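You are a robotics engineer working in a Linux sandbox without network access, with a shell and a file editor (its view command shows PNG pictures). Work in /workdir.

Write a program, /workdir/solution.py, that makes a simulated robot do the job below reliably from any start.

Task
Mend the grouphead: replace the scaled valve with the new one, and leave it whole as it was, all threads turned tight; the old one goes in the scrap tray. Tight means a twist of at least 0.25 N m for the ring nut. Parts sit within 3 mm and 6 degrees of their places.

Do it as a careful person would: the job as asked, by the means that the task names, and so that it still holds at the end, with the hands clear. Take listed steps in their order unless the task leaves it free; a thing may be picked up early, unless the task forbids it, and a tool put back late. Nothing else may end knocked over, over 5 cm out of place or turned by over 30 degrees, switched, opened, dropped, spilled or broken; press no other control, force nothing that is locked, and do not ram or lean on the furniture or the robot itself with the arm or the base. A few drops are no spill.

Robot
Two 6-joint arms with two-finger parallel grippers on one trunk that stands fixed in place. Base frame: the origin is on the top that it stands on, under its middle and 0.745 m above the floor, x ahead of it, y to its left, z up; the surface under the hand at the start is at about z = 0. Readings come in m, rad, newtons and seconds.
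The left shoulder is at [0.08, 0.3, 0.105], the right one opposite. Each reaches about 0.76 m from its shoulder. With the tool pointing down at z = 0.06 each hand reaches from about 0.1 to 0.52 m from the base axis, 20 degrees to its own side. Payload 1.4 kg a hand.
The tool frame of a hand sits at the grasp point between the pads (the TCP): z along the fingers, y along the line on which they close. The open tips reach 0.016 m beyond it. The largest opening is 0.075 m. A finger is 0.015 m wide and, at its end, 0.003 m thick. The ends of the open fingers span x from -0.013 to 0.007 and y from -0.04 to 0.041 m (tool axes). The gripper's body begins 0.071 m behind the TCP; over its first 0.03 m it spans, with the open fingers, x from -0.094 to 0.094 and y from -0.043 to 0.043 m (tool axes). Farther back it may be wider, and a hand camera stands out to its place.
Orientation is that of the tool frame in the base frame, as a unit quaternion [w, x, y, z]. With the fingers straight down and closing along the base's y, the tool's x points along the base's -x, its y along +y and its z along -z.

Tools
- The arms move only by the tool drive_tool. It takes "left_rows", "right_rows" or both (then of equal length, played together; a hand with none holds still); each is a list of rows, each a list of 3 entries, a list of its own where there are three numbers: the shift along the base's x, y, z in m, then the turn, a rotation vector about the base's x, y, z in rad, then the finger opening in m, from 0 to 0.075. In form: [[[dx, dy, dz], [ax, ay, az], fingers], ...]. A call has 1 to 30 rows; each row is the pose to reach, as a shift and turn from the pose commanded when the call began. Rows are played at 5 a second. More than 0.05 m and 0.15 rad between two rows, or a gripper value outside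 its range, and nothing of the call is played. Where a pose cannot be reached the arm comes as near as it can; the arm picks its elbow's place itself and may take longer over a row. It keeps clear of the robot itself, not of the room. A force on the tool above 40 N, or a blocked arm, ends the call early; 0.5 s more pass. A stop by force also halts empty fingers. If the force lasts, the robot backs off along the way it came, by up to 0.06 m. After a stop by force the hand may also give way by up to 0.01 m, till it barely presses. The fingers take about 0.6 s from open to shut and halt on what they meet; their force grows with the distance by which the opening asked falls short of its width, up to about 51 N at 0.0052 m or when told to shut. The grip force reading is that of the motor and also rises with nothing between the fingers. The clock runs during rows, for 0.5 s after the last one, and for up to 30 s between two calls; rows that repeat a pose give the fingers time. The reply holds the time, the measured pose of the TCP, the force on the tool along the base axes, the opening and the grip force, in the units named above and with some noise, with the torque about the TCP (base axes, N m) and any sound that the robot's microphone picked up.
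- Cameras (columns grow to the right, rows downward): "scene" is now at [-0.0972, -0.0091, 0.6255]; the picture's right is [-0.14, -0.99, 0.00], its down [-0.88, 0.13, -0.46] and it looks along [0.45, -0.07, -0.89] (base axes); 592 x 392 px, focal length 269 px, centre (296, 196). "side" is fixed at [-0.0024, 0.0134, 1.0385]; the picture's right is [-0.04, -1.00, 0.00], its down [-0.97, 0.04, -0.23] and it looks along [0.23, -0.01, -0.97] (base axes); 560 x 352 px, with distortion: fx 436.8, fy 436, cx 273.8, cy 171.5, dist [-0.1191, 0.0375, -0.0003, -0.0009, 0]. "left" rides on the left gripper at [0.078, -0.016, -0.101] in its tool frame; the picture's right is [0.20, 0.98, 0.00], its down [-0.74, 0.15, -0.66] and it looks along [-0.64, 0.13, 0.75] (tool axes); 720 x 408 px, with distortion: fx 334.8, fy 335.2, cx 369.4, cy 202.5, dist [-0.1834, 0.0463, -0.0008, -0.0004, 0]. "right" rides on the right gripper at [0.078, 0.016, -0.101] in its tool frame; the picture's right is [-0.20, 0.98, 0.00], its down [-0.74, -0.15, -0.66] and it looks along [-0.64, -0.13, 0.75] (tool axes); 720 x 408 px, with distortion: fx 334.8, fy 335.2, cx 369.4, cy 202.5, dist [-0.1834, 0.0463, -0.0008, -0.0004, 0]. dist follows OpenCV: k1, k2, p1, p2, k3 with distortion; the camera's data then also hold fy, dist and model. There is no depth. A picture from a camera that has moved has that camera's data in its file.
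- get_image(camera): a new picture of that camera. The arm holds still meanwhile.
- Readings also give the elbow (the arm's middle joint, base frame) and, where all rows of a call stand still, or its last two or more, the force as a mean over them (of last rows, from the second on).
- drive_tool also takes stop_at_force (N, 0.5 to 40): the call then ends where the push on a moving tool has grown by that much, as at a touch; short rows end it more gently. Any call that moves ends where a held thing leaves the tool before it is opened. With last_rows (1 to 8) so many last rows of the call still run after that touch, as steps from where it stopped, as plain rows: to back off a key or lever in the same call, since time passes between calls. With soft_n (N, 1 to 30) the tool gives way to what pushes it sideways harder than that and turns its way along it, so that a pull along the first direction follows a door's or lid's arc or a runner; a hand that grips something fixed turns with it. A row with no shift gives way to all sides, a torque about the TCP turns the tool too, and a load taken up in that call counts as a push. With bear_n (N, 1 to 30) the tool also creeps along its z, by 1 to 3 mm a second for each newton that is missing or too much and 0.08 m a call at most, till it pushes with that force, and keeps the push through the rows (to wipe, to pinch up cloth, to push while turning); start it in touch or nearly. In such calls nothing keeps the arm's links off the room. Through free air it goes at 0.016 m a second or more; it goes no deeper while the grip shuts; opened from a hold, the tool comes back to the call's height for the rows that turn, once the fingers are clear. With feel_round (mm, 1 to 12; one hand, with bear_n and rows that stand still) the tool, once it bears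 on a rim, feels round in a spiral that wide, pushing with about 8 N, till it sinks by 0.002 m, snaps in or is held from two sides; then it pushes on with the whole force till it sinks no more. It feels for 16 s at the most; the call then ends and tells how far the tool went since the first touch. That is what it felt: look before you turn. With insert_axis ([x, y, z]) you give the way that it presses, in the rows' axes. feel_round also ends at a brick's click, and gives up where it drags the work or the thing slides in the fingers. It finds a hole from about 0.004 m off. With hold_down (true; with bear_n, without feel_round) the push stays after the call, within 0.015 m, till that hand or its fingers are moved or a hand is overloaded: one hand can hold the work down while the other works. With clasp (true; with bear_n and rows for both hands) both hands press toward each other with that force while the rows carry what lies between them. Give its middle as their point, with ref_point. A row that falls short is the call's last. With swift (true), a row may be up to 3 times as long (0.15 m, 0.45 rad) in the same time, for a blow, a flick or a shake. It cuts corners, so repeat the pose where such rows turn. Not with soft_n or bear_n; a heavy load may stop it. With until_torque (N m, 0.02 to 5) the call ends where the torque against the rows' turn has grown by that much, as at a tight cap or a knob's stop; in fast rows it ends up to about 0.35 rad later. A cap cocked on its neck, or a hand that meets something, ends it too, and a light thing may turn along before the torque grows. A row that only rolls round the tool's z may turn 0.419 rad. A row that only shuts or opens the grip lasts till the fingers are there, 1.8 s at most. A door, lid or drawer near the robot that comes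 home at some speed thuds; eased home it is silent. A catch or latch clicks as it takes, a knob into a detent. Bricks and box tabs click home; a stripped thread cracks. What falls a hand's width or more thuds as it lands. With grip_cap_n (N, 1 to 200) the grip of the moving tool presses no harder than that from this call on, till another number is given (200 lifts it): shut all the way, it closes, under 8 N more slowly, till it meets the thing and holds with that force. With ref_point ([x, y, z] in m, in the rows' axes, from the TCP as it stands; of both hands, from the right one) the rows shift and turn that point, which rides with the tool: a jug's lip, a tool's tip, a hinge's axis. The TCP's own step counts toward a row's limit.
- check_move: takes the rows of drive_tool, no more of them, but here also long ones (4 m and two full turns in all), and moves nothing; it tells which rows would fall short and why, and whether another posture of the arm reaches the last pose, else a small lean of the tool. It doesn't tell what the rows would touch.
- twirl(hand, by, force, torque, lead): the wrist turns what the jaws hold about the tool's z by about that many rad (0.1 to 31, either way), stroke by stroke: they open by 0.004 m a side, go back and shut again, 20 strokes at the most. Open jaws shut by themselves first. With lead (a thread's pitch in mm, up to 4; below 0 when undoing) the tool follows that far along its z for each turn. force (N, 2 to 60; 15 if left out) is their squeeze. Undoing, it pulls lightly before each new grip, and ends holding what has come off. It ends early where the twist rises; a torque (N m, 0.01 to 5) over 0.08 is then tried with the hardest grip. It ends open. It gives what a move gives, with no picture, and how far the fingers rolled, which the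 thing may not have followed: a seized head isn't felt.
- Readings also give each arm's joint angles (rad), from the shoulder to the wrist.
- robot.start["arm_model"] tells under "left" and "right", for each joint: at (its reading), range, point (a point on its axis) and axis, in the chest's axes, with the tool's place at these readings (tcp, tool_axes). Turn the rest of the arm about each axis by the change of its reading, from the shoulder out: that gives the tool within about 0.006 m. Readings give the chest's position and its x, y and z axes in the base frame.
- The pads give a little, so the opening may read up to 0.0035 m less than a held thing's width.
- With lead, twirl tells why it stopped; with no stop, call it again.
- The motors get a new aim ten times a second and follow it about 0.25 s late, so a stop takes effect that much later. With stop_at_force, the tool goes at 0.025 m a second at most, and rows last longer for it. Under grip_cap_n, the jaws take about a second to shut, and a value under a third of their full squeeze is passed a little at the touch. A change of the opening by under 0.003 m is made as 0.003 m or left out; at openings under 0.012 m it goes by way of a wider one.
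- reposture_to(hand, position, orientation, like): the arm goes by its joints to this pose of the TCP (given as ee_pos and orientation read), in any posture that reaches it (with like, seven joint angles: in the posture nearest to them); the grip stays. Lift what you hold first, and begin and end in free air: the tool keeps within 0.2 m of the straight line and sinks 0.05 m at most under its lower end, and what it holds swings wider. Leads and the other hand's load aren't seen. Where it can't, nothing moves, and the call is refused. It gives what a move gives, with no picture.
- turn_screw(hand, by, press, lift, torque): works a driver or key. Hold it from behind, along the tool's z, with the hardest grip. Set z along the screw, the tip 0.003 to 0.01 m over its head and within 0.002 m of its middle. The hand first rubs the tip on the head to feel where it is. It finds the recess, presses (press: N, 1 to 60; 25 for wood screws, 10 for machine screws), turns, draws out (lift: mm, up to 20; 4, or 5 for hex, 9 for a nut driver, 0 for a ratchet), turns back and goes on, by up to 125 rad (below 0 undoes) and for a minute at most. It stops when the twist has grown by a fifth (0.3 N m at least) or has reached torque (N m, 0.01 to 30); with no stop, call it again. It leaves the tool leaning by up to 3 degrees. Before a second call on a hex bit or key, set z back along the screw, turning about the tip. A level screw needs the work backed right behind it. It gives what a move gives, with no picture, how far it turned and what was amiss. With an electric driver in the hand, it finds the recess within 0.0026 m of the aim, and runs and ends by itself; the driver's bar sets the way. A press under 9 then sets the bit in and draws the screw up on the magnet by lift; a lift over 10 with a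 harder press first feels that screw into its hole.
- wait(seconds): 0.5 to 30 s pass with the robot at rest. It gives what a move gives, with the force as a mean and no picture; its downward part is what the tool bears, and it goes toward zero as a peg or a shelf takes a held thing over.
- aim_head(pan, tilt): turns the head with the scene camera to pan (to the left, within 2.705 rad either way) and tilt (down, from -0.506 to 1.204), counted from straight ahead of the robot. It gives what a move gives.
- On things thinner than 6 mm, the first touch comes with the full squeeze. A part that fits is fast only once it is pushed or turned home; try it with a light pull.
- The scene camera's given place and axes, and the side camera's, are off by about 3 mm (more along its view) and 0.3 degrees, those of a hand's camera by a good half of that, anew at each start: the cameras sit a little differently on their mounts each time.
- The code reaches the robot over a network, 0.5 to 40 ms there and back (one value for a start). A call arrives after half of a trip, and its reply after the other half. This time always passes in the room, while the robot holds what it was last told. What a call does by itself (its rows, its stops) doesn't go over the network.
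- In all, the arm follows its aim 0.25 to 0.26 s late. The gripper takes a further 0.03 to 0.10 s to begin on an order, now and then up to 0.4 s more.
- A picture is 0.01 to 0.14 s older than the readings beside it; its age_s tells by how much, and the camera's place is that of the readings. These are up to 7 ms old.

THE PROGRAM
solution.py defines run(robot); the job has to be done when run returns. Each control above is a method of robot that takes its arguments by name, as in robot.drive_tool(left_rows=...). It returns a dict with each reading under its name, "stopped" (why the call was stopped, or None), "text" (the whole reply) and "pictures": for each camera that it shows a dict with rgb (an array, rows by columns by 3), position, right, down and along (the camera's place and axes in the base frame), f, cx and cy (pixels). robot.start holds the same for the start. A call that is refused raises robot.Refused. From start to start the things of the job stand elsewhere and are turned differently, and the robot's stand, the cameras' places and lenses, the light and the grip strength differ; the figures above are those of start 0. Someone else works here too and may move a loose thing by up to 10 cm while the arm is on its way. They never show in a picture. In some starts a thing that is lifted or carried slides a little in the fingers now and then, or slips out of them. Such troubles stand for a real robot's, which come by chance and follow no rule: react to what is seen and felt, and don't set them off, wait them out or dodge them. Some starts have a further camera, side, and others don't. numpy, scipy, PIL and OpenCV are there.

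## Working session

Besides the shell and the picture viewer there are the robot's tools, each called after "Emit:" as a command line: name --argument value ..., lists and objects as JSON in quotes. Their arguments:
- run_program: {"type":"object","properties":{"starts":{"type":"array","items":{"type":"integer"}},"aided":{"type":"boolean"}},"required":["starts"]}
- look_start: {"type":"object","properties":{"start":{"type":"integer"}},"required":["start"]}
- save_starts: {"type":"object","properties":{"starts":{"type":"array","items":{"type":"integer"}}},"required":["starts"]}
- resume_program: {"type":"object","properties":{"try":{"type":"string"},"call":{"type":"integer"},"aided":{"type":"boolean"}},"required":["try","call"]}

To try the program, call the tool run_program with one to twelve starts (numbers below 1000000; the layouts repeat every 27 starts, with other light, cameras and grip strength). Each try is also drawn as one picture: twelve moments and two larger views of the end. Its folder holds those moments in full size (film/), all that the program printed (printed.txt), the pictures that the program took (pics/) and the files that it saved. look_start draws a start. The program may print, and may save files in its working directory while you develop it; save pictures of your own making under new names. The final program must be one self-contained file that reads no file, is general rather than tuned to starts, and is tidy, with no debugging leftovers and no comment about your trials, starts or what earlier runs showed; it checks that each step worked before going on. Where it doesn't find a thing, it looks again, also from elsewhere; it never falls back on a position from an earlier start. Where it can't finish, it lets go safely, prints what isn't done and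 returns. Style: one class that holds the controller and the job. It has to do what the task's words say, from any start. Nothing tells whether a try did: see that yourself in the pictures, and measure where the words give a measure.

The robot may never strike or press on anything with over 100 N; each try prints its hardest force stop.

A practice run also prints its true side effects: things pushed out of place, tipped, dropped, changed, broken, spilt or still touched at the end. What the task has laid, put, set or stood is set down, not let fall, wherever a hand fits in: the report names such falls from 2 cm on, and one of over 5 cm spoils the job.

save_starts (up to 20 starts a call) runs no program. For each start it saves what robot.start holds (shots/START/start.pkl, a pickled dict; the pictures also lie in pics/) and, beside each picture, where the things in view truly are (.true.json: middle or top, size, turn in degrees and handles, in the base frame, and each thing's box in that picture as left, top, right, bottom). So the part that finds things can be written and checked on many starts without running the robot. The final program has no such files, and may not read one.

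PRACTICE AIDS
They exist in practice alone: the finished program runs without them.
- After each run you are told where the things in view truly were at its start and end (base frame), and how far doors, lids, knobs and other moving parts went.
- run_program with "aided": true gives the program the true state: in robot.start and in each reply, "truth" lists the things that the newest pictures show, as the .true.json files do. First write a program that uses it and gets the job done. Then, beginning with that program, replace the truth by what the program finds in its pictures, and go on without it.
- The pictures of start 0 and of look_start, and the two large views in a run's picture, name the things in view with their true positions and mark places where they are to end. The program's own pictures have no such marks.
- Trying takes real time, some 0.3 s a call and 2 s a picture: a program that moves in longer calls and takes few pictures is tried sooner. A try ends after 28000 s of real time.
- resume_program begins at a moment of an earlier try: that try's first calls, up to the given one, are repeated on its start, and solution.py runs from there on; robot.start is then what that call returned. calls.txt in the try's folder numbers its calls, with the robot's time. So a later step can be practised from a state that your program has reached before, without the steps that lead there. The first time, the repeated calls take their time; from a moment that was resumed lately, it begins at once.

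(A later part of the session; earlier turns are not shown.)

```bash
cd /workdir; cat src/d_core.py
```

```text
# --------------------------------------------------------- controller and job

class Mender:
    """Controls the two arms and mends the grouphead. A step that fails raises RuntimeError."""

    def __init__(self, robot):
        self.robot, self.reading = robot, robot.start
        self.mean = np.zeros(HEAD.stop)
        self.cov = np.diag(np.r_[ARM_SPREAD, ARM_SPREAD, 0.002, 0.002, 0.01] ** 2)
        self.arms = [self.make_arm(hand, index) for index, hand in enumerate(HANDS)]
        self.board = self.tray = self.leaflet = self.scene = None
        self.tight = False
        self.parts = [Record(**spec, height=spec['sections'][0][0] + spec['sections'][-1][1], fitted=spec is not NEW_VALVE,
                             frame=None, loosened=0.0, last_seen=None, missed_at=[])
                      for spec in (NUT, COVER, SPRING, OLD_VALVE, NEW_VALVE)]
        self.nut, self.cover, self.spring, self.old_valve, self.new_valve = self.parts

    def make_arm(self, hand, index):
        size = len(ARM_SPREAD)
        arm = Record(name=hand, chain=read_chain(self.robot.start, hand), own=slice(index * size, (index + 1) * size),
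                     opening=OPEN, held=None, in_hand=None, width=0.0, resting=False, aim_known=False,
                     lag=np.outer([-1, 1], [0.003, 0.011, 0.009, 0.009, 0.007, 0.006]))
        arm.joints = self.read_joints(arm)
        arm.aim = arm.joints.copy()
        camera = read_view(self.robot.start['pictures'][hand]).frame
        arm.mount = inverse(link_frames(arm.chain, arm.joints)[-1]) @ camera
        return arm

    # ---- where things are believed to be

    def read_joints(self, arm):
        """The joint readings, sharpened with the finer reading of the tool's position."""
        joints = np.array(self.reading[arm.name + '_joint angles'])[JOINTS]
        tips = link_frames(arm.chain, joints + 1e-4 * np.eye(7, 6, -1))[-1][:, :3, 3]
        slope = (tips[1:] - tips[0]).T / 1e-4
        miss = self.reading[arm.name + '_ee_pos'] - tips[0]
        return joints + slope.T @ np.linalg.solve(slope @ slope.T + 0.02 * np.eye(3), miss)

    def true_frames(self, arm, joints, state=None):
        own = (self.mean if state is None else state)[..., arm.own]
        foot = pose(own[..., FOOT])
        return [foot @ frame for frame in link_frames(arm.chain, joints + own[..., STEADY] + own[..., PASSING])]

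    def tool(self, arm):
        return self.true_frames(arm, arm.joints)[-1]

    def mount(self, arm, state):
        error = state[..., arm.own][..., MOUNT]
        return arm.mount @ pose(error[..., :3], spin(error[..., 3:]))

    def camera(self, arm, state):
        return self.true_frames(arm, arm.joints, state)[-1] @ self.mount(arm, state)

    def joints_for(self, arm, tool):
        """The joint readings at which the tool truly has this pose."""
        own = self.mean[arm.own]
        return solve_joints(arm.chain, pose(-own[FOOT]) @ tool) - own[STEADY] - own[PASSING]

    def grouphead(self, state=None):
        return self.board @ flat((self.mean if state is None else state)[..., HEAD])

    def seat(self, part):
        return self.grouphead() @ rise(part.seat + part.loosened)

    def fixtures(self):
        """The grouphead and what is fixed to the board, as solids."""
        head = self.grouphead()
        return [box(head, *PLATE), box(head, *UPRIGHT), box(head, (-0.03, -0.02, 0.02), (0.05, 0.02, 0.072)),
                box(head, (-0.01, -0.043, 0.04), (0.01, 0, 0.06)), box(head, (0.04, -0.038, 0.025), (0.05, 0.038, 0.078)),
                cylinder(head, -0.06, 0, 0.02, 0.07, 0.044), cylinder(head, 0, 0, 0.02, 0.085, 0.023),
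                cylinder(head, 0, 0, *MOUTH[0][:3]), cylinder(self.board, *PEG, 0, 0.024, 0.004),
                *(cylinder(self.board, x, y, 0, SOCKET_TOP, 0.01) for x, y in SOCKETS)]

    def part_solids(self, but=None):
        frames = [(part, self.seat(part) if part.fitted else part.frame) for part in self.parts if part is not but]
        return [solid for part, frame in frames if frame is not None for solid in lathe_solids(frame, part.sections)]

    def loose_things(self, but=None):
        if self.tray is None:
            return self.part_solids(but)
        (x0, y0, _), (x1, y1, top) = TRAY
        walls = (((x0, y0, 0), (x1, y1, TRAY_FLOOR)), ((x0, y0, 0), (x0 + 0.005, y1, top)), ((x1 - 0.005, y0, 0), (x1, y1, top)),
                 ((x0, y0, 0), (x1, y0 + 0.005, top)), ((x0, y1 - 0.005, 0), (x1, y1, top)))
        return self.part_solids(but) + [box(self.tray, *corners) for corners in walls]

    def leaflet_solid(self):
        """The leaflet or, as long as it is not found, all the room where it may stand."""
        if self.leaflet is None:
            return box(self.board @ pose(0.14 * X) @ turn(Y, LEAFLET_LEAN), (0, -0.45, 0), (0.1, 0.45, 0.3))
        return box(self.leaflet @ turn(Y, LEAFLET_LEAN), (-0.005, -0.215, 0), (0.03, 0.215, 0.3))

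    def obstacles(self, but=None):
        """The table, the bounds of the bench, the head's post and all that stands there, as solids."""
        solids = [box(np.eye(4), (-2, -2, -1), (2, 2, 0)), box(np.eye(4), (-2, -2, 0), (2, BENCH[0], 2)),
                  box(np.eye(4), (-2, BENCH[1], 0), (2, 2, 2)), cylinder(np.eye(4), 0, 0, 0, 0.7, 0.05)]
        if self.board is not None:
            solids += [box(self.board, *BOARD), self.leaflet_solid()] + self.fixtures() + self.loose_things(but)
        return solids

    def other(self, arm):
        return self.arms[arm is self.arms[0]]

    def surroundings(self, arm, but=None):
        """What an arm has to keep clear of while the other one waits aside."""
        other = self.other(arm)
        return self.obstacles(but) + self.arm_solids(other, self.joints_for(other, self.aside(other)))

    def arm_solids(self, arm, joints=None):
        frames = self.true_frames(arm, arm.joints if joints is None else joints)
        solids = [box(frames[-1], (-0.10, -0.07, -0.22), (0.12, 0.07, 0.02))]
        for first, last in zip(frames[1:3], frames[2:4]):
            link = last[:3, 3] - first[:3, 3]
            solids.append(cylinder(pose(first[:3, 3], aligned(Z, link)), 0, 0, -0.05, length(link) + 0.05, 0.06))
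        return solids

    def clearance(self, arm, joints, solids, opening=None):
        """The gap between the arm, with what it holds, and the solids, for a stack of postures."""
        frames = self.true_frames(arm, joints)
        finger = FINGER_BALLS + [0, (arm.opening if opening is None else opening) / 2, 0, 0]
        balls = [finger, finger * [1, -1, 1, 1], HAND_BALLS]
        if arm.held is not None and opening is None:
            for bottom, top, radius, _ in arm.held.sections:
                rims = np.vstack([circle(z * Z, radius, ANY, 1)[:, :3] for z in (bottom, top)])
                balls.append(np.c_[carry(arm.in_hand, rims), np.zeros(len(rims))])
        balls = np.vstack(balls)
        shoulder, elbow, wrist = (frame[..., None, :3, 3] for frame in frames[1:4])
        hand = carry(frames[-1], balls[:, :3])
        forearm = elbow + np.linspace(0, 1, 5)[:, None] * (wrist - elbow)
        gap = (distance(solids, np.concatenate([hand, forearm], -2)) - np.r_[balls[:, 3], [0.055] * 5]).min(-1)
        for link in (elbow - shoulder, -shoulder * Z):
            along = np.clip(((hand - shoulder) * link).sum(-1) / length(link) ** 2, 0, 1)[..., None]
            gap = np.minimum(gap, (length(hand - shoulder - along * link) - balls[:, 3]).min(-1) - 0.045)
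        return gap

    # ---- moving

    def take_reading(self, reply):
        """Note a reply. The errors that depend on the posture fade as an arm moves on."""
        self.reading = reply
        for arm in self.arms:
            joints = self.read_joints(arm)
            kept = np.exp(-length(joints - arm.joints))
            arm.joints, fade, fresh = joints, np.ones(len(self.mean)), np.zeros(len(self.mean))
            fade[arm.own][PASSING] = kept
            fresh[arm.own][PASSING] = (1 - kept ** 2) * ARM_SPREAD[PASSING] ** 2
            self.mean, self.cov = self.mean * fade, self.cov * np.outer(fade, fade) + np.diag(fresh)

    def drive(self, arm, aims, step, **options):
        """Command the joint aims one after the other. False if the robot ended the move early."""
        way = [arm.aim]
        for aim in aims:
            frames = link_frames(arm.chain, np.linspace(way[-1], aim, 9))[-1]
            rate = max(length(np.diff(frames[:, :3, 3], axis=0)).max() / step,
                       length(turn_between(frames[:-1], frames[1:])).max() / 0.14)
            way += list(np.linspace(way[-1], aim, int(8 * rate) + 2)[1:])
        way = np.array(way[1:])
        while len(way):
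            count = min(len(way), 22)
            frames = link_frames(arm.chain, np.vstack([arm.aim, way[:count]]))[-1]
            rows = [[(frame[:3, 3] - frames[0, :3, 3]).tolist(), turn_between(frames[0], frame).tolist(), arm.opening]
                    for frame in frames[1:]]
            reply = self.robot.drive_tool(**{arm.name + '_rows': rows + rows[-1:] * (count == len(way))}, **options)
            self.take_reading(reply)
            arm.aim, way = way[count - 1], way[count:]
            early = bool(reply['stopped']) or 'out of reach' in reply['text']
            if early:
                arm.aim, arm.aim_known = arm.joints, False
            self.check_hold(arm)
            if early:
                return False
        return True

    def check_hold(self, arm):
        if arm.held is not None and self.reading[arm.name + '_opening'] < arm.width - 0.005:
            part, arm.held = arm.held, None
            self.lose(part, self.tool(arm) @ arm.in_hand)
            raise RuntimeError(f'the {part.name} slipped out of the fingers')

    def renew_aim(self, arm):
        """After a move that ended early, command the pose that the arm has, so that its command is known."""
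        if not arm.aim_known:
            name, aim = arm.name, arm.joints
            try:
                self.take_reading(self.robot.reposture_to(
                    hand=name, position=self.reading[name + '_ee_pos'], orientation=self.reading[name + '_orientation'],
                    like=self.reading[name + '_joint angles']))
                arm.aim, arm.aim_known = aim, True
            except self.robot.Refused:
                return
            self.check_hold(arm)

    def follow(self, arm, way, step=0.035, free=True, **options):
        """Take the joints along a way, each commanded ahead by the lag that its friction causes.

        In free air, the lags that are left at the end are remembered for the next moves.
        """
        first, last, lag = arm.joints, arm.joints.copy(), arm.aim - arm.joints
        sense, aims = np.zeros(6), []
        for joints in way:
            moves = np.abs(joints - last) > 0.002
            sense[moves], last[moves] = np.sign(joints - last)[moves], joints[moves]
            usual = np.where(sense > 0, arm.lag[1], arm.lag[0])
            stuck = free & (np.abs(last - first) < 0.008) & (sense * lag > sense * usual)
            lag = np.where(moves & ~stuck, usual, lag)
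            aims.append(np.clip(last + lag, arm.chain.limits[:, 0] + 0.006, arm.chain.limits[:, 1] - 0.006))
        arm.resting = False
        whole = self.drive(arm, aims, step, **options)
        if whole and free:
            learning = np.array([sense < 0, sense > 0]) & (np.abs(arm.joints - first) > 0.003)
            arm.lag += 0.3 * learning * np.clip(arm.aim - arm.joints - arm.lag, -0.008, 0.008)
        return whole

    def glide(self, arm, tool, step=0.012, **options):
        """Move the tool in a straight line."""
        now = self.tool(arm)
        count = int(max(length(tool[:3, 3] - now[:3, 3]) / step, length(turn_between(now, tool)) / 0.1)) + 1
        way = self.joints_for(arm, blend(now, tool, np.arange(1, count + 1) / count))
        if joint_room(arm.chain, way).min() < -0.02:
            raise RuntimeError(f'the {arm.name} arm does not reach')
        return self.follow(arm, way, 0.02, **options)

    def error(self, arm, tools, goal):
        """Shift and turn from a goal, taken at the fingertips or at the foot of what they hold."""
        point = np.r_[0.01 * Z if arm.held is None else arm.in_hand[:3, 3], 1]
        return np.concatenate([((tools - goal) @ point)[..., :3], turn_between(goal, tools)], -1)

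    def miss(self, arm, tool):
        return self.error(arm, self.tool(arm), tool)[:3]

    def nudge(self, arm, tool, height_weight=1.0, **options):
        """Make a small move with as few joints as will do, since each lands a little off as it slips.

        Returns False, without moving, where no move promises to end nearer.
        """
        weights = np.array([1, 1, height_weight, 0.035, 0.035, 0.006])
        errors = weights * self.error(arm, self.true_frames(arm, arm.joints + 1e-4 * np.eye(7, 6, -1))[-1], tool)
        slope, choices = (errors[1:] - errors[0]).T / 1e-4, []
        for used in product((0, 1), repeat=6):
            step = np.linalg.lstsq(slope * used, -errors[0], rcond=None)[0]
            step[np.abs(step) < 0.0021] = 0
            scatter = 0.002 * length(slope * (step != 0))
            cost = length(errors[0] + slope @ step) ** 2 + length(scatter) ** 2
            if np.abs(step).max() < 0.25 and joint_room(arm.chain, arm.joints + step) > 0.005:
                choices.append((cost, step))
        step = min(choices, key=lambda choice: choice[0], default=(0, np.zeros(6)))[1]
        return step.any() and self.follow(arm, [arm.joints + step], 0.02, **options)

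    def settle(self, arm, tool, within=0.001):
        """Move the tool to a pose in free air and correct what the friction leaves."""
        if length(self.miss(arm, tool)) > 0.005 or length(turn_between(self.tool(arm), tool)) > 0.05:
            self.glide(arm, tool)
        for _ in range(6):
            if length(self.miss(arm, tool) * [1, 1, 0.6]) < within or not self.nudge(arm, tool, 0.6):
                break

    def relax(self, arm):
        """Command the joints so that they lean on neither side of their friction, and nothing jolts them on."""
        self.drive(arm, [arm.joints + arm.lag.mean(0)], 0.02)

    def squeeze(self, arm, opening, **options):
        """Set the fingers and return the opening that they reach."""
        arm.opening = opening
        self.drive(arm, [arm.aim], 1.0, **options)
        return self.reading[arm.name + '_opening']

    def route(self, arm, goal):
        """Postures that lead to the goal on straight, clear ways in joint space."""
        solids, random = self.obstacles() + self.arm_solids(self.other(arm)), np.random.default_rng(0)
        ends = np.array([arm.joints, goal])
        shares = np.linspace(0, 1, 25)[:, None]

        def clear(first, last, gaps):
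            way = first + shares * (last - first)
            tips = self.true_frames(arm, way)[-1][:, :3, 3]
            grown = [gap + 0.3 * np.maximum(length(tips - tip) - 0.03, 0) for gap, tip in zip(gaps, tips[[0, -1]])]
            return (self.clearance(arm, way, solids) > np.minimum(np.minimum(*grown) - 0.002, 0.022)).all()

        def cost(way):
            return length(np.diff(way, axis=0) * [1, 1, 1, 0.5, 0.3, 0.2]).sum()

        start_gap, goal_gap = self.clearance(arm, ends, solids)
        if clear(*ends, (start_gap, goal_gap)):
            return [goal]
        nodes = ends[0] + random.choice([0, 0.5, 1], (500, 1)) * (ends[1] - ends[0])
        nodes += random.normal(size=nodes.shape) * [0.2, 0.3, 0.3, 0.3, 0.1, 0.2] * random.uniform(0.3, 1.3, (500, 1))
        nodes = nodes[(joint_room(arm.chain, nodes) > 0.04) & (self.clearance(arm, nodes, solids) > 0.03)]
        after_start, before_goal = [], []
        for node in sorted(nodes, key=lambda node: cost([ends[0], node, goal])):
            out, home = clear(ends[0], node, (start_gap, 1)), clear(node, goal, (1, goal_gap))
            if out and home:
                return [node, goal]
            after_start += [node] * bool(out)
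            before_goal += [node] * bool(home)
        for first, second in sorted(product(after_start, before_goal), key=lambda two: cost([ends[0], *two, goal]))[:200]:
            if clear(first, second, (1, 1)):
                return [first, second, goal]
        raise RuntimeError(f'no clear way for the {arm.name} arm')

    def travel(self, arm, tool):
        """Bring the tool to a pose by a clear way."""
        self.renew_aim(arm)
        for node in self.route(arm, self.joints_for(arm, tool)):
            if not self.follow(arm, [node]):
                raise RuntimeError(f'the {arm.name} arm was stopped on its way: {self.reading["stopped"]}')

    def aside(self, arm):
        """The tool pose in which an arm is clear of the work and of the head camera's view."""
        shoulder = arm.chain.offsets[0] * [1, 1, 0]
        headings = np.sign(shoulder[1]) * np.arange(0.7, -0.05, -0.1)
        tools = pose(shoulder) @ turn(Z, headings) @ pose([0.23, 0, 0.15]) @ DOWNWARD
        gaps = self.clearance(arm, self.joints_for(arm, tools), self.obstacles(), OPEN)
        return tools[np.minimum(gaps, 0.04).argmax()]

    def rest(self, arm):
        if not arm.resting:
            self.travel(arm, self.aside(arm))
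            arm.resting = True

    def rate(self, arm, tools, opening, solids):
        """The cost of each series of tool poses (the last stack axis); infinite where one is not feasible.

        Margins that were planned with may be used up once a part is in the hand.
        """
        least_room, least_gap = (0.05, 0.0005) if arm.held is None else (0.015, -0.003)
        joints = self.joints_for(arm, tools)
        room = joint_room(arm.chain, joints).min(-1)
        feasible = (room > least_room) & (np.ptp(joints, axis=-2).max(-1) < 1.0)
        gap = np.full(room.shape, -1.0)
        if feasible.any():
            gap[feasible] = self.clearance(arm, joints[feasible], solids, opening).min(-1)
        cost = 0.15 * joints[..., 0, 5] ** 2 + 0.5 * np.exp(-np.maximum(room, 0) / 0.06) + np.exp(-np.maximum(gap, -0.01) / 0.004)
        return np.where(gap > least_gap, cost, np.inf)
```

```bash
cd /workdir; cat src/g_handle.py src/f_find.py
```

```text
    # ---- handling the parts

    def station(self, part, frames=None, cost=0.0):
        """Poses at which a part may be taken or left, by default its seat, with the way up from them."""
        seat = frames is None
        frames = np.reshape(self.seat(part) if seat else frames, (-1, 4, 4))
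        lift = 0.04
        if length((frames[0] - self.grouphead())[:2, 3]) < 0.025:
            tops = [other.seat + other.height for other in self.parts if other.fitted and other is not part]
            lift = max(max(tops + [MOUTH_TOP]) + 0.008 - frames[0, 2, 3], 0.02)
        return Record(frames=frames, cost=np.zeros(len(frames)) + cost, lift=lift, seat=seat)

    def free_spots(self, part, tilt=0.0):
        """Places on the board or beside it where a part can stand, or lie in any direction, clear of everything."""
        across = np.r_[np.arange(-0.2, 0.21, 0.04), -0.31, 0.31]
        spots = carry(self.board, np.array(list(product(np.arange(-0.095, 0.07, 0.04), across, [0.0]))))
        spots[:, 2] = [self.ground(spot) for spot in spots]
        gap = distance(self.fixtures() + self.loose_things(but=part), spots + 0.01 * Z)
        cost = 2 * np.exp(-(gap - 0.04) / 0.015) + (spots[:, 2] < BOARD_TOP)
        chosen = []
        for i in np.argsort(cost):
            apart = not tilt or all(length(spots[i] - spots[j]) > 0.1 for j in chosen)
            chosen += [i] * bool(gap[i] > 0.035 and spots[i, 2] <= BOARD_TOP and apart)
        ways = list(product(chosen, np.arange(8 if tilt else 1) * np.pi / 4))
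        return self.station(part, [self.resting(part, spots[i], heading, tilt) for i, heading in ways], [cost[i] for i, _ in ways])

    def tray_spots(self, part):
        """Poses in which a part lies in the middle of the tray, or nearly lies."""
        if self.tray is None:
            self.tray = self.seek('scrap tray', self.find_tray, self.snap('scene'))
        middle = carry(self.tray, TRAY_FLOOR * Z[None])[0]
        ways = np.array(list(product(np.arange(12) * np.pi / 6, (0.8, 1.05, 1.3))))
        return self.station(part, [self.resting(part, middle, *way) for way in ways], 2 * (1.3 - ways[:, 1]))

    def rate_station(self, arm, station, grips, openings, solids, taking):
        """The cost of each grip at each pose of a station, with the fingers open and shut, and the tool's poses."""
        tools = station.frames[:, None] @ grips
        series = rise(np.array([0, station.lift])) @ tools[:, :, None]
        cost = station.cost[:, None] + 0.5 * np.arccos(np.clip(-tools[..., 2, 2], -1, 1)) ** 2
        cost += (30 if taking else 1) * tools[..., 2, 1] ** 2 + 2 * np.maximum((tools @ arm.mount)[..., 2, 2] + 0.45, 0) ** 2
        for opening, poses in zip(openings, (series, series[:, :, :1])):
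            worth = cost < station.cost[:, None] + 5
            cost[worth] += self.rate(arm, poses[worth], min(opening, OPEN), solids) / 2
            cost[~worth] = np.inf
        return cost, tools

    def grips(self, part, source, goal):
        """Ways to grip a part, each all round its axis, with the least that they can cost, cheapest first."""
        options, leans = [], np.r_[0.09, 0.18, 0.27, np.arange(0.36, np.pi, 0.126)]
        tilts = [np.arccos(np.clip(station.frames[:, 2, 2], -1, 1)) for station in (source, goal)]
        backs = (0.0,) if (np.sin(tilts[0]) < 0.3).all() else (0.0, 0.005, 0.009, 0.0125)
        for (rank, (height, width)), lean, back in product(enumerate(part.holds), np.r_[0, leans, -leans], backs):
            pitches = np.array([np.abs(abs(lean) - tilt).min() for tilt in tilts])
            inward = 0.008 * np.sin(lean) ** 4 * np.sign(part.height / 2 - height)
            frame = turn(Y, -lean) @ DOWNWARD @ rise(-back)
            wider = lathe_solids(rise(-height - inward), [shape for shape in part.sections if shape[2] > width / 2 + 0.001])
            gaps = distance(wider, carry(frame, FINGER_BALLS[:, :3] + width / 2 * Y)) - FINGER_BALLS[:, 3]
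            if pitches.max() < 1.65 and gaps.min() > 0.0005:
                for margin, cramped in ((0.036, 0.0), (0.014, 1.5)):
                    extra = 0.6 * rank + 60 * back + 0.4 * np.sin(lean) ** 2 + 0.05 * lean ** 2 + cramped
                    options.append(Record(frames=rise(height + inward) @ ROUND @ frame, width=width, extra=extra,
                                          gape=min(OPEN, width + margin), least=extra + 0.5 * pitches @ pitches))
        return sorted(options, key=lambda option: option.least)

    def plan(self, part, source, goal):
        """The best arm and grip to take a part from one station to another, and the cost from each pose."""
        best = Record(cost=np.inf)
        costs = np.full(len(source.frames), np.inf)
        around = [self.surroundings(arm, but=part) for arm in self.arms]
        for grip, (arm, solids) in product(self.grips(part, source, goal), zip(self.arms, around)):
            if grip.least + source.cost.min() + goal.cost.min() >= best.cost:
                break
            taking, tools = self.rate_station(arm, source, grip.frames, (grip.gape, grip.width), solids, True)
            if taking.min() < np.inf:
                leaving, _ = self.rate_station(arm, goal, grip.frames, (grip.width + RELEASE, grip.width), solids, False)
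                costs = np.minimum(costs, taking.min(1) + leaving.min() + grip.extra)
                if costs.min() < best.cost:
                    index = np.unravel_index(taking.argmin(), taking.shape)
                    best = Record(cost=costs.min(), arm=arm, tool=tools[index], in_hand=inverse(grip.frames[index[1]]),
                                  width=grip.width, gape=grip.gape)
        best.costs = costs
        return best

    def destinations(self, part, goal):
        """The goal, then free places from which a new grip leads there, then any free places."""
        yield goal
        for tilt in (0.0, part.lying):
            stops = self.free_spots(part, tilt)
            stops.cost = self.plan(part, stops, goal).costs
            yield stops
        for tilt in (0.0, part.lying):
            yield self.free_spots(part, tilt)

    def tool_at(self, near, in_hand, frame):
        """The tool pose, turned least from a near one, that has a held part's foot and axis at a pose."""
        rotation = aligned(near[:3, :3] @ in_hand[:3, 2], frame[:3, 2]) @ near[:3, :3]
        return pose(frame[:3, 3] - rotation @ in_hand[:3, 3], rotation)

    def lower(self, arm, tool):
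        """Go down to a pose and a little beyond, or until something bears. Returns the height left."""
        height = self.miss(arm, tool)[2]
        for _ in range(20):
            aim, before = max(height - 0.006, -0.004), height
            self.nudge(arm, rise(aim) @ tool, free=False)
            height = self.miss(arm, tool)[2]
            if before - height < 0.0012 or height < -0.002 or (aim == -0.004 and height < 0.001):
                break
        return height

    def feel_round(self, arm):
        """Circle with a light downward push, so that a part that rests on a rim drops in."""
        angles = np.linspace(0, 6 * np.pi, 31)
        radii = 0.0035 * np.sin(angles / 6)
        shifts = np.stack([radii * np.cos(angles), radii * np.sin(angles), np.full(len(angles), -0.004)], 1)
        self.follow(arm, self.joints_for(arm, pose(shifts) @ self.tool(arm)), free=False)

    def let_go(self, arm, opening, lift):
        """Open the fingers and rise clear."""
        self.relax(arm)
        tool, arm.held = self.tool(arm), None
        self.squeeze(arm, min(opening, OPEN))
        self.glide(arm, rise(lift) @ tool)

    def take(self, part, source, plan):
        """Pick a part up."""
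        arm = plan.arm
        self.rest(self.other(arm))
        arm.opening = plan.gape
        view = self.arrive(arm, rise(source.lift) @ plan.tool, source.seat)
        if not source.seat:
            part.frame = plan.tool @ plan.in_hand
            self.confirm(part, view)
        frame = self.seat(part) if part.fitted else part.frame
        tool = self.tool_at(plan.tool, plan.in_hand, frame)
        self.settle(arm, rise(min(0.025, source.lift)) @ tool, 0.002)
        self.settle(arm, tool)
        self.relax(arm)
        if abs(self.squeeze(arm, 0.0, grip_cap_n=part.squeeze) - plan.width) > 0.004:
            self.give_up_place(part, frame)
            self.let_go(arm, plan.gape, source.lift)
            raise RuntimeError(f'the fingers missed the {part.name}')
        tool = self.tool(arm)
        in_hand = inverse(tool) @ frame
        arm.in_hand = pose(in_hand[:3, 3] * [1, 0, 1], aligned(Z, unit(in_hand[:3, 2] * [1, 0, 1])))
        arm.held, arm.width = part, plan.width
        part.fitted, part.frame, part.missed_at = False, None, []
        self.glide(arm, rise(source.lift) @ tool, free=False)

    def leave(self, arm, wanted):
        """Set the held part down at a station, or on a free place if its grip allows no more, and let go."""
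        part, grips, solids = arm.held, ROUND @ inverse(arm.in_hand), self.surroundings(arm)
        for goal in self.destinations(part, wanted):
            cost, tools = self.rate_station(arm, goal, grips, (arm.width + RELEASE, arm.width), solids, False)
            if cost.min() < np.inf:
                break
        else:
            raise RuntimeError(f'the {part.name} cannot be set down as it is held')
        index = np.unravel_index(cost.argmin(), cost.shape)
        view = self.arrive(arm, rise(goal.lift) @ tools[index], goal.seat)
        self.measure_held(arm, view)
        frame = self.seat(part) if goal.seat else goal.frames[index[0]]
        if self.in_tray(part, frame) and not self.tray_stays(view):
            raise RuntimeError('the scrap tray has been moved')
        tool = self.tool_at(tools[index], arm.in_hand, frame)
        self.settle(arm, rise(goal.lift - 0.003 if goal.seat else 0.008) @ tool, 0.0008 if goal.seat else 0.002)
        height = self.lower(arm, tool)
        for _ in range(3):
            if goal.seat and height > 0.003:
                self.feel_round(arm)
                height = self.lower(arm, pose(self.miss(arm, tool) * [1, 1, 0]) @ tool)
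        if height > (0.003 if goal.seat else 0.006):
            self.glide(arm, rise(goal.lift) @ tool, free=False)
            raise RuntimeError(f'the {part.name} does not go down')
        part.frame, part.fitted = pose(self.miss(arm, tool) * [1, 1, 0]) @ frame, goal.seat
        self.let_go(arm, arm.width + RELEASE, goal.lift)
        if goal.seat:
            self.squeeze(arm, OPEN)
            seen, merit = self.on_stack(part, [self.look(arm)])
            if merit < 0.55 or not self.seated(part, seen):
                self.lose(part, frame)

    def in_tray(self, part, frame):
        if self.tray is None or frame is None:
            return False
        return (np.abs(carry(inverse(self.tray), middle_of(part, frame)[None])[0, :2]) < np.subtract(TRAY[1][:2], 0.008)).all()

    def holder(self, part):
        return next((arm for arm in self.arms if arm.held is part), None)

    def transfer(self, part, wanted):
        """Bring a part to a station, or on its way where no single grip leads there."""
        if self.holder(part) is not None:
            return self.leave(self.holder(part), wanted)
        ends = [np.eye(4)] + [rise(part.height) @ turn(X, np.pi)] * (part is self.spring)
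        source = self.station(part, None if part.fitted else part.frame @ np.array(ends))
        for goal in self.destinations(part, wanted):
            plan = self.plan(part, source, goal)
            if plan.cost < np.inf:
                self.take(part, source, plan)
                return self.leave(plan.arm, goal)
        self.give_up_place(part, source.frames[0])
        raise RuntimeError(f'no arm can move the {part.name}')

    def bring(self, part, goal, arrived):
        """Handle a part until it has arrived, searching for it whenever it is lost."""
        for _ in range(5):
            if self.holder(part) is None and part.frame is None and not part.fitted:
                self.find(part)
            if self.holder(part) is None and arrived():
                return
            self.transfer(part, goal(part))
        raise RuntimeError(f'the {part.name} does not stay where it is put')

    # ---- finding the parts

    def resting(self, part, point, heading, tilt):
        """The pose of a part that is tilted from upright and rests at a point's level with its middle over it."""
        frame = turn(Z, heading) @ turn(Y, tilt) @ rise(-part.height / 2)
        lowest = min(frame[2, 3] + z * np.cos(tilt) - radius * abs(np.sin(tilt))
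                     for bottom, top, radius, _ in part.sections for z in (bottom, top))
        return pose(point - lowest * Z) @ frame

    def fit_part(self, view, part, guess):
        """Refine a guess of a part's pose with a picture; its merit grows with the edges that bear it out."""
        frame, cov = guess.frame, np.diag([0] * 6 + [0.0003 / part.sections[-1][2], 0.0007 / part.height]) ** 2
        cov[:6, :6] = guess.cov
        outline = self.unhidden(lambda eye: part_outline(part, eye), frame, but=part)
        fit = fit_edges(view, [(lambda s: inverse(view.frame) @ displaced(part, frame, s), outline)], np.zeros(8), cov, 1.0)
        count, found = fit.count[0], fit.found[0]
        merit = (found + 2.5 * count * fit.strength[0]) / (count + 15) - 0.006 * fit.surprise ** 2
        return Record(frame=displaced(part, frame, fit.mean[:6]), merit=guess.merit + merit, seen=found / (count + 5),
                      cov=fit.cov[:6, :6] + np.diag([0.0007] * 3 + [0.01] * 3) ** 2, fit=fit)

    def guess(self, part, point, heading, tilt):
        level = point * [1, 1, 0] + self.ground(point) * Z
        return Record(frame=self.resting(part, level, heading, tilt), merit=0.0,
                      cov=np.diag([0.006, 0.006, 0.004, 0.1, 0.1, 0.2]) ** 2)

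    def identify(self, part, views, point):
        """The pose near a point, among all ways of resting, that the pictures bear out best."""
        solids = self.fixtures() + self.loose_things(but=part)

        def free(guess):
            return distance(solids, middle_of(part, guess.frame)[None])[0] > 0.001

        def best(count, guesses, views):
            for view in views:
                guesses = [self.fit_part(view, part, guess) for guess in guesses if free(guess)]
            return sorted(filter(free, guesses), key=lambda guess: -guess.merit)[:count]

        def anew(result, along):
            x, y, z = result.frame[:3, 2]
            tilt = min({tilt for _, tilt in ways}, key=lambda tilt: abs(np.cos(tilt) - z))
            return self.guess(part, middle_of(part, result.frame @ rise(along)), np.arctan2(y, x), tilt)

        headings = np.arange(0, np.pi if part is self.spring else 2 * np.pi, np.pi / 6)
        ways = [(0, 0)] + [(0, np.pi)] * (part is self.nut or part is self.cover) + [(heading, part.lying) for heading in headings]
        results = []
        for spot in point + 0.017 * np.vstack([0 * X, ROUND[::6, :3, 0]]):
            if not results or results[0].merit < 1.15:
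                results = best(10, results + best(10, [self.guess(part, spot, *way) for way in ways], views[:1]), [])
        results = best(3, [anew(result, 0.0) for result in results], views)
        results += best(1, [anew(result, along) for result in results for along in (-0.005, 0.0, 0.005)], views[::-1])
        return max(results + [self.guess(part, point, 0, 0)], key=lambda result: result.merit)

    def clues(self, part):
        """Places where the head camera sees brass or a change, likeliest first, and then those hidden from it."""
        view, before = self.overview(), self.scene
        self.scene = view
        if part.sections[-1][3] == BRASS:
            image = np.median(view.channels[BRASS]) - view.channels[BRASS] - 0.2
        else:
            change = np.log(view.rgb + 12) - np.log(before.rgb + 12)
            image = np.abs(cv2.GaussianBlur(change, (0, 0), 0.9) - cv2.GaussianBlur(change, (0, 0), 8)).max(2) - 0.07
        known = [solid for arm in self.arms for solid in self.arm_solids(arm)] + self.part_solids(but=part)
        known += [cylinder(self.grouphead(), 0, 0, 0.085, 0.105, 0.023), self.leaflet_solid()]
        heat, cells = self.from_above(view, np.clip(image, 0, 0.3) * (blanked(view, known, 0.004).blind == 0), 0.025)
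        heat = cv2.GaussianBlur(np.nan_to_num(heat), (0, 0), 5) * (distance([box(self.board, *BOARD)], cells) < 0.17)
        peaks = (heat > 0.004) & (heat == cv2.dilate(heat, np.ones((21, 21))))
        promise = heat[peaks] * np.exp(-length((cells[peaks] - part.last_seen)[:, :2]) / 0.2)
        points = list(cells[peaks][np.argsort(-promise)[:4]])
        cells = cells[::15, ::15].reshape(-1, 3)
        cells = cells[(distance(self.fixtures(), cells + 0.01 * Z) > 0.004) & (length(cells - self.board[:3, 3]) < 0.16)]
        hidden = cells[~in_sight(self.fixtures() + self.loose_things(but=part), cells, view.frame[:3, 3], 0.01, 0.004)]
        return points + sorted(hidden, key=lambda cell: length(cell - part.last_seen))

    def shows_coils(self, view):
        """Whether the spring's coils are seen round the valve's stem."""
        axis = carry(self.grouphead(), np.linspace(MOUTH_TOP, MOUTH_TOP + 0.013, 30)[:, None] * Z)
        pixel = project(view, axis + 0.007 * unit((view.frame[:3, 3] - axis) * [1, 1, 0]))
        return (sample(view.channels[STRIPED], pixel) * ~unseen(view, pixel)).mean() < -0.3

    def on_stack(self, part, views):
        """The pose in which a part is seen on the grouphead's mouth, and how well it is seen."""
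        if part is self.spring and any(map(self.shows_coils, views)):
            return self.seat(part), 1.0
        results = []
        for height in (0.0, 0.01, 0.02, 0.03, 0.04):
            guess = Record(frame=self.seat(part) @ rise(height), merit=0.0,
                           cov=np.diag([0.001 + 0.15 * height] * 2 + [0.004] + [0.03 + 6 * height] * 2 + [0.01]) ** 2)
            for view in views:
                guess = self.fit_part(view, part, guess)
            results.append(guess)
        best = max(results, key=lambda result: result.merit)
        return best.frame, best.merit / max(len(views), 1.2)

    def seated(self, part, frame):
        local = inverse(self.seat(part)) @ frame
        return length(local[:3, 3]) < 0.005 and local[2, 2] > np.cos(0.15)

    def near(self, part, point):
        """The pose in which a part is seen resting near a point, and how well it is seen."""
        views = list(self.views_of(point, (0.22, 0.18)))
        best = self.identify(part, views, point)
        return best.frame, best.merit / max(len(views), 1.2)

    def sightings(self, part):
        mouth = self.grouphead()[:3, 3] + 0.125 * Z
        if length((part.last_seen - mouth)[:2]) < 0.05:
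            yield self.on_stack(part, list(self.views_of(mouth, (0.19, 0.17))))
        for point in self.clues(part):
            yield self.near(part, point)

    def find(self, part):
        """Search for a part whose place is not known, passing over places where it was twice missed."""
        best, most = None, 0.6
        for frame, merit in self.sightings(part):
            if merit > most and sum(length(middle_of(part, frame) - miss) < 0.01 for miss in part.missed_at) < 2:
                best, most = frame, merit
            if most > 0.85:
                break
        if best is None:
            part.missed_at = []
            raise RuntimeError(f'the {part.name} is not to be seen')
        part.frame, part.fitted = best, self.seated(part, best)

    def lose(self, part, frame):
        part.frame, part.fitted, part.last_seen = None, False, middle_of(part, frame)

    def give_up_place(self, part, frame):
        part.missed_at.append(middle_of(part, frame))
        self.lose(part, frame)

    def confirm(self, part, view):
        """Check and refine a loose part's pose from close by."""
        guess = Record(frame=part.frame, merit=0.0, cov=np.diag([0.002, 0.002, 0.001, 0.02, 0.02, 0.06]) ** 2)
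        result = self.fit_part(view, part, guess)
        if result.seen < 0.45:
            self.lose(part, part.frame)
            raise RuntimeError(f'the {part.name} is no longer where it was')
        part.frame = result.frame

    def measure_held(self, arm, view):
        """See how the held part has slid or swung between the fingers."""
        tool = self.tool(arm)
        frame = tool @ arm.in_hand
        swing = tool[:3, 1]
        modes = np.array([[*0.003 * frame[:3, 2], 0, 0, 0], [*0.001 * np.cross(swing, frame[:3, 2]), 0, 0, 0],
                          0.04 * np.r_[np.cross(swing, middle_of(arm.held, frame) - tool[:3, 3]), swing],
                          [*0.0005 * swing, 0, 0, 0], [0, 0, 0, *0.01 * np.cross(swing, frame[:3, 2])]])
        result = self.fit_part(view, arm.held, Record(frame=frame, merit=0.0, cov=modes.T @ modes))
        if result.seen > 0.4:
            arm.in_hand = inverse(tool) @ result.frame
        return result
```

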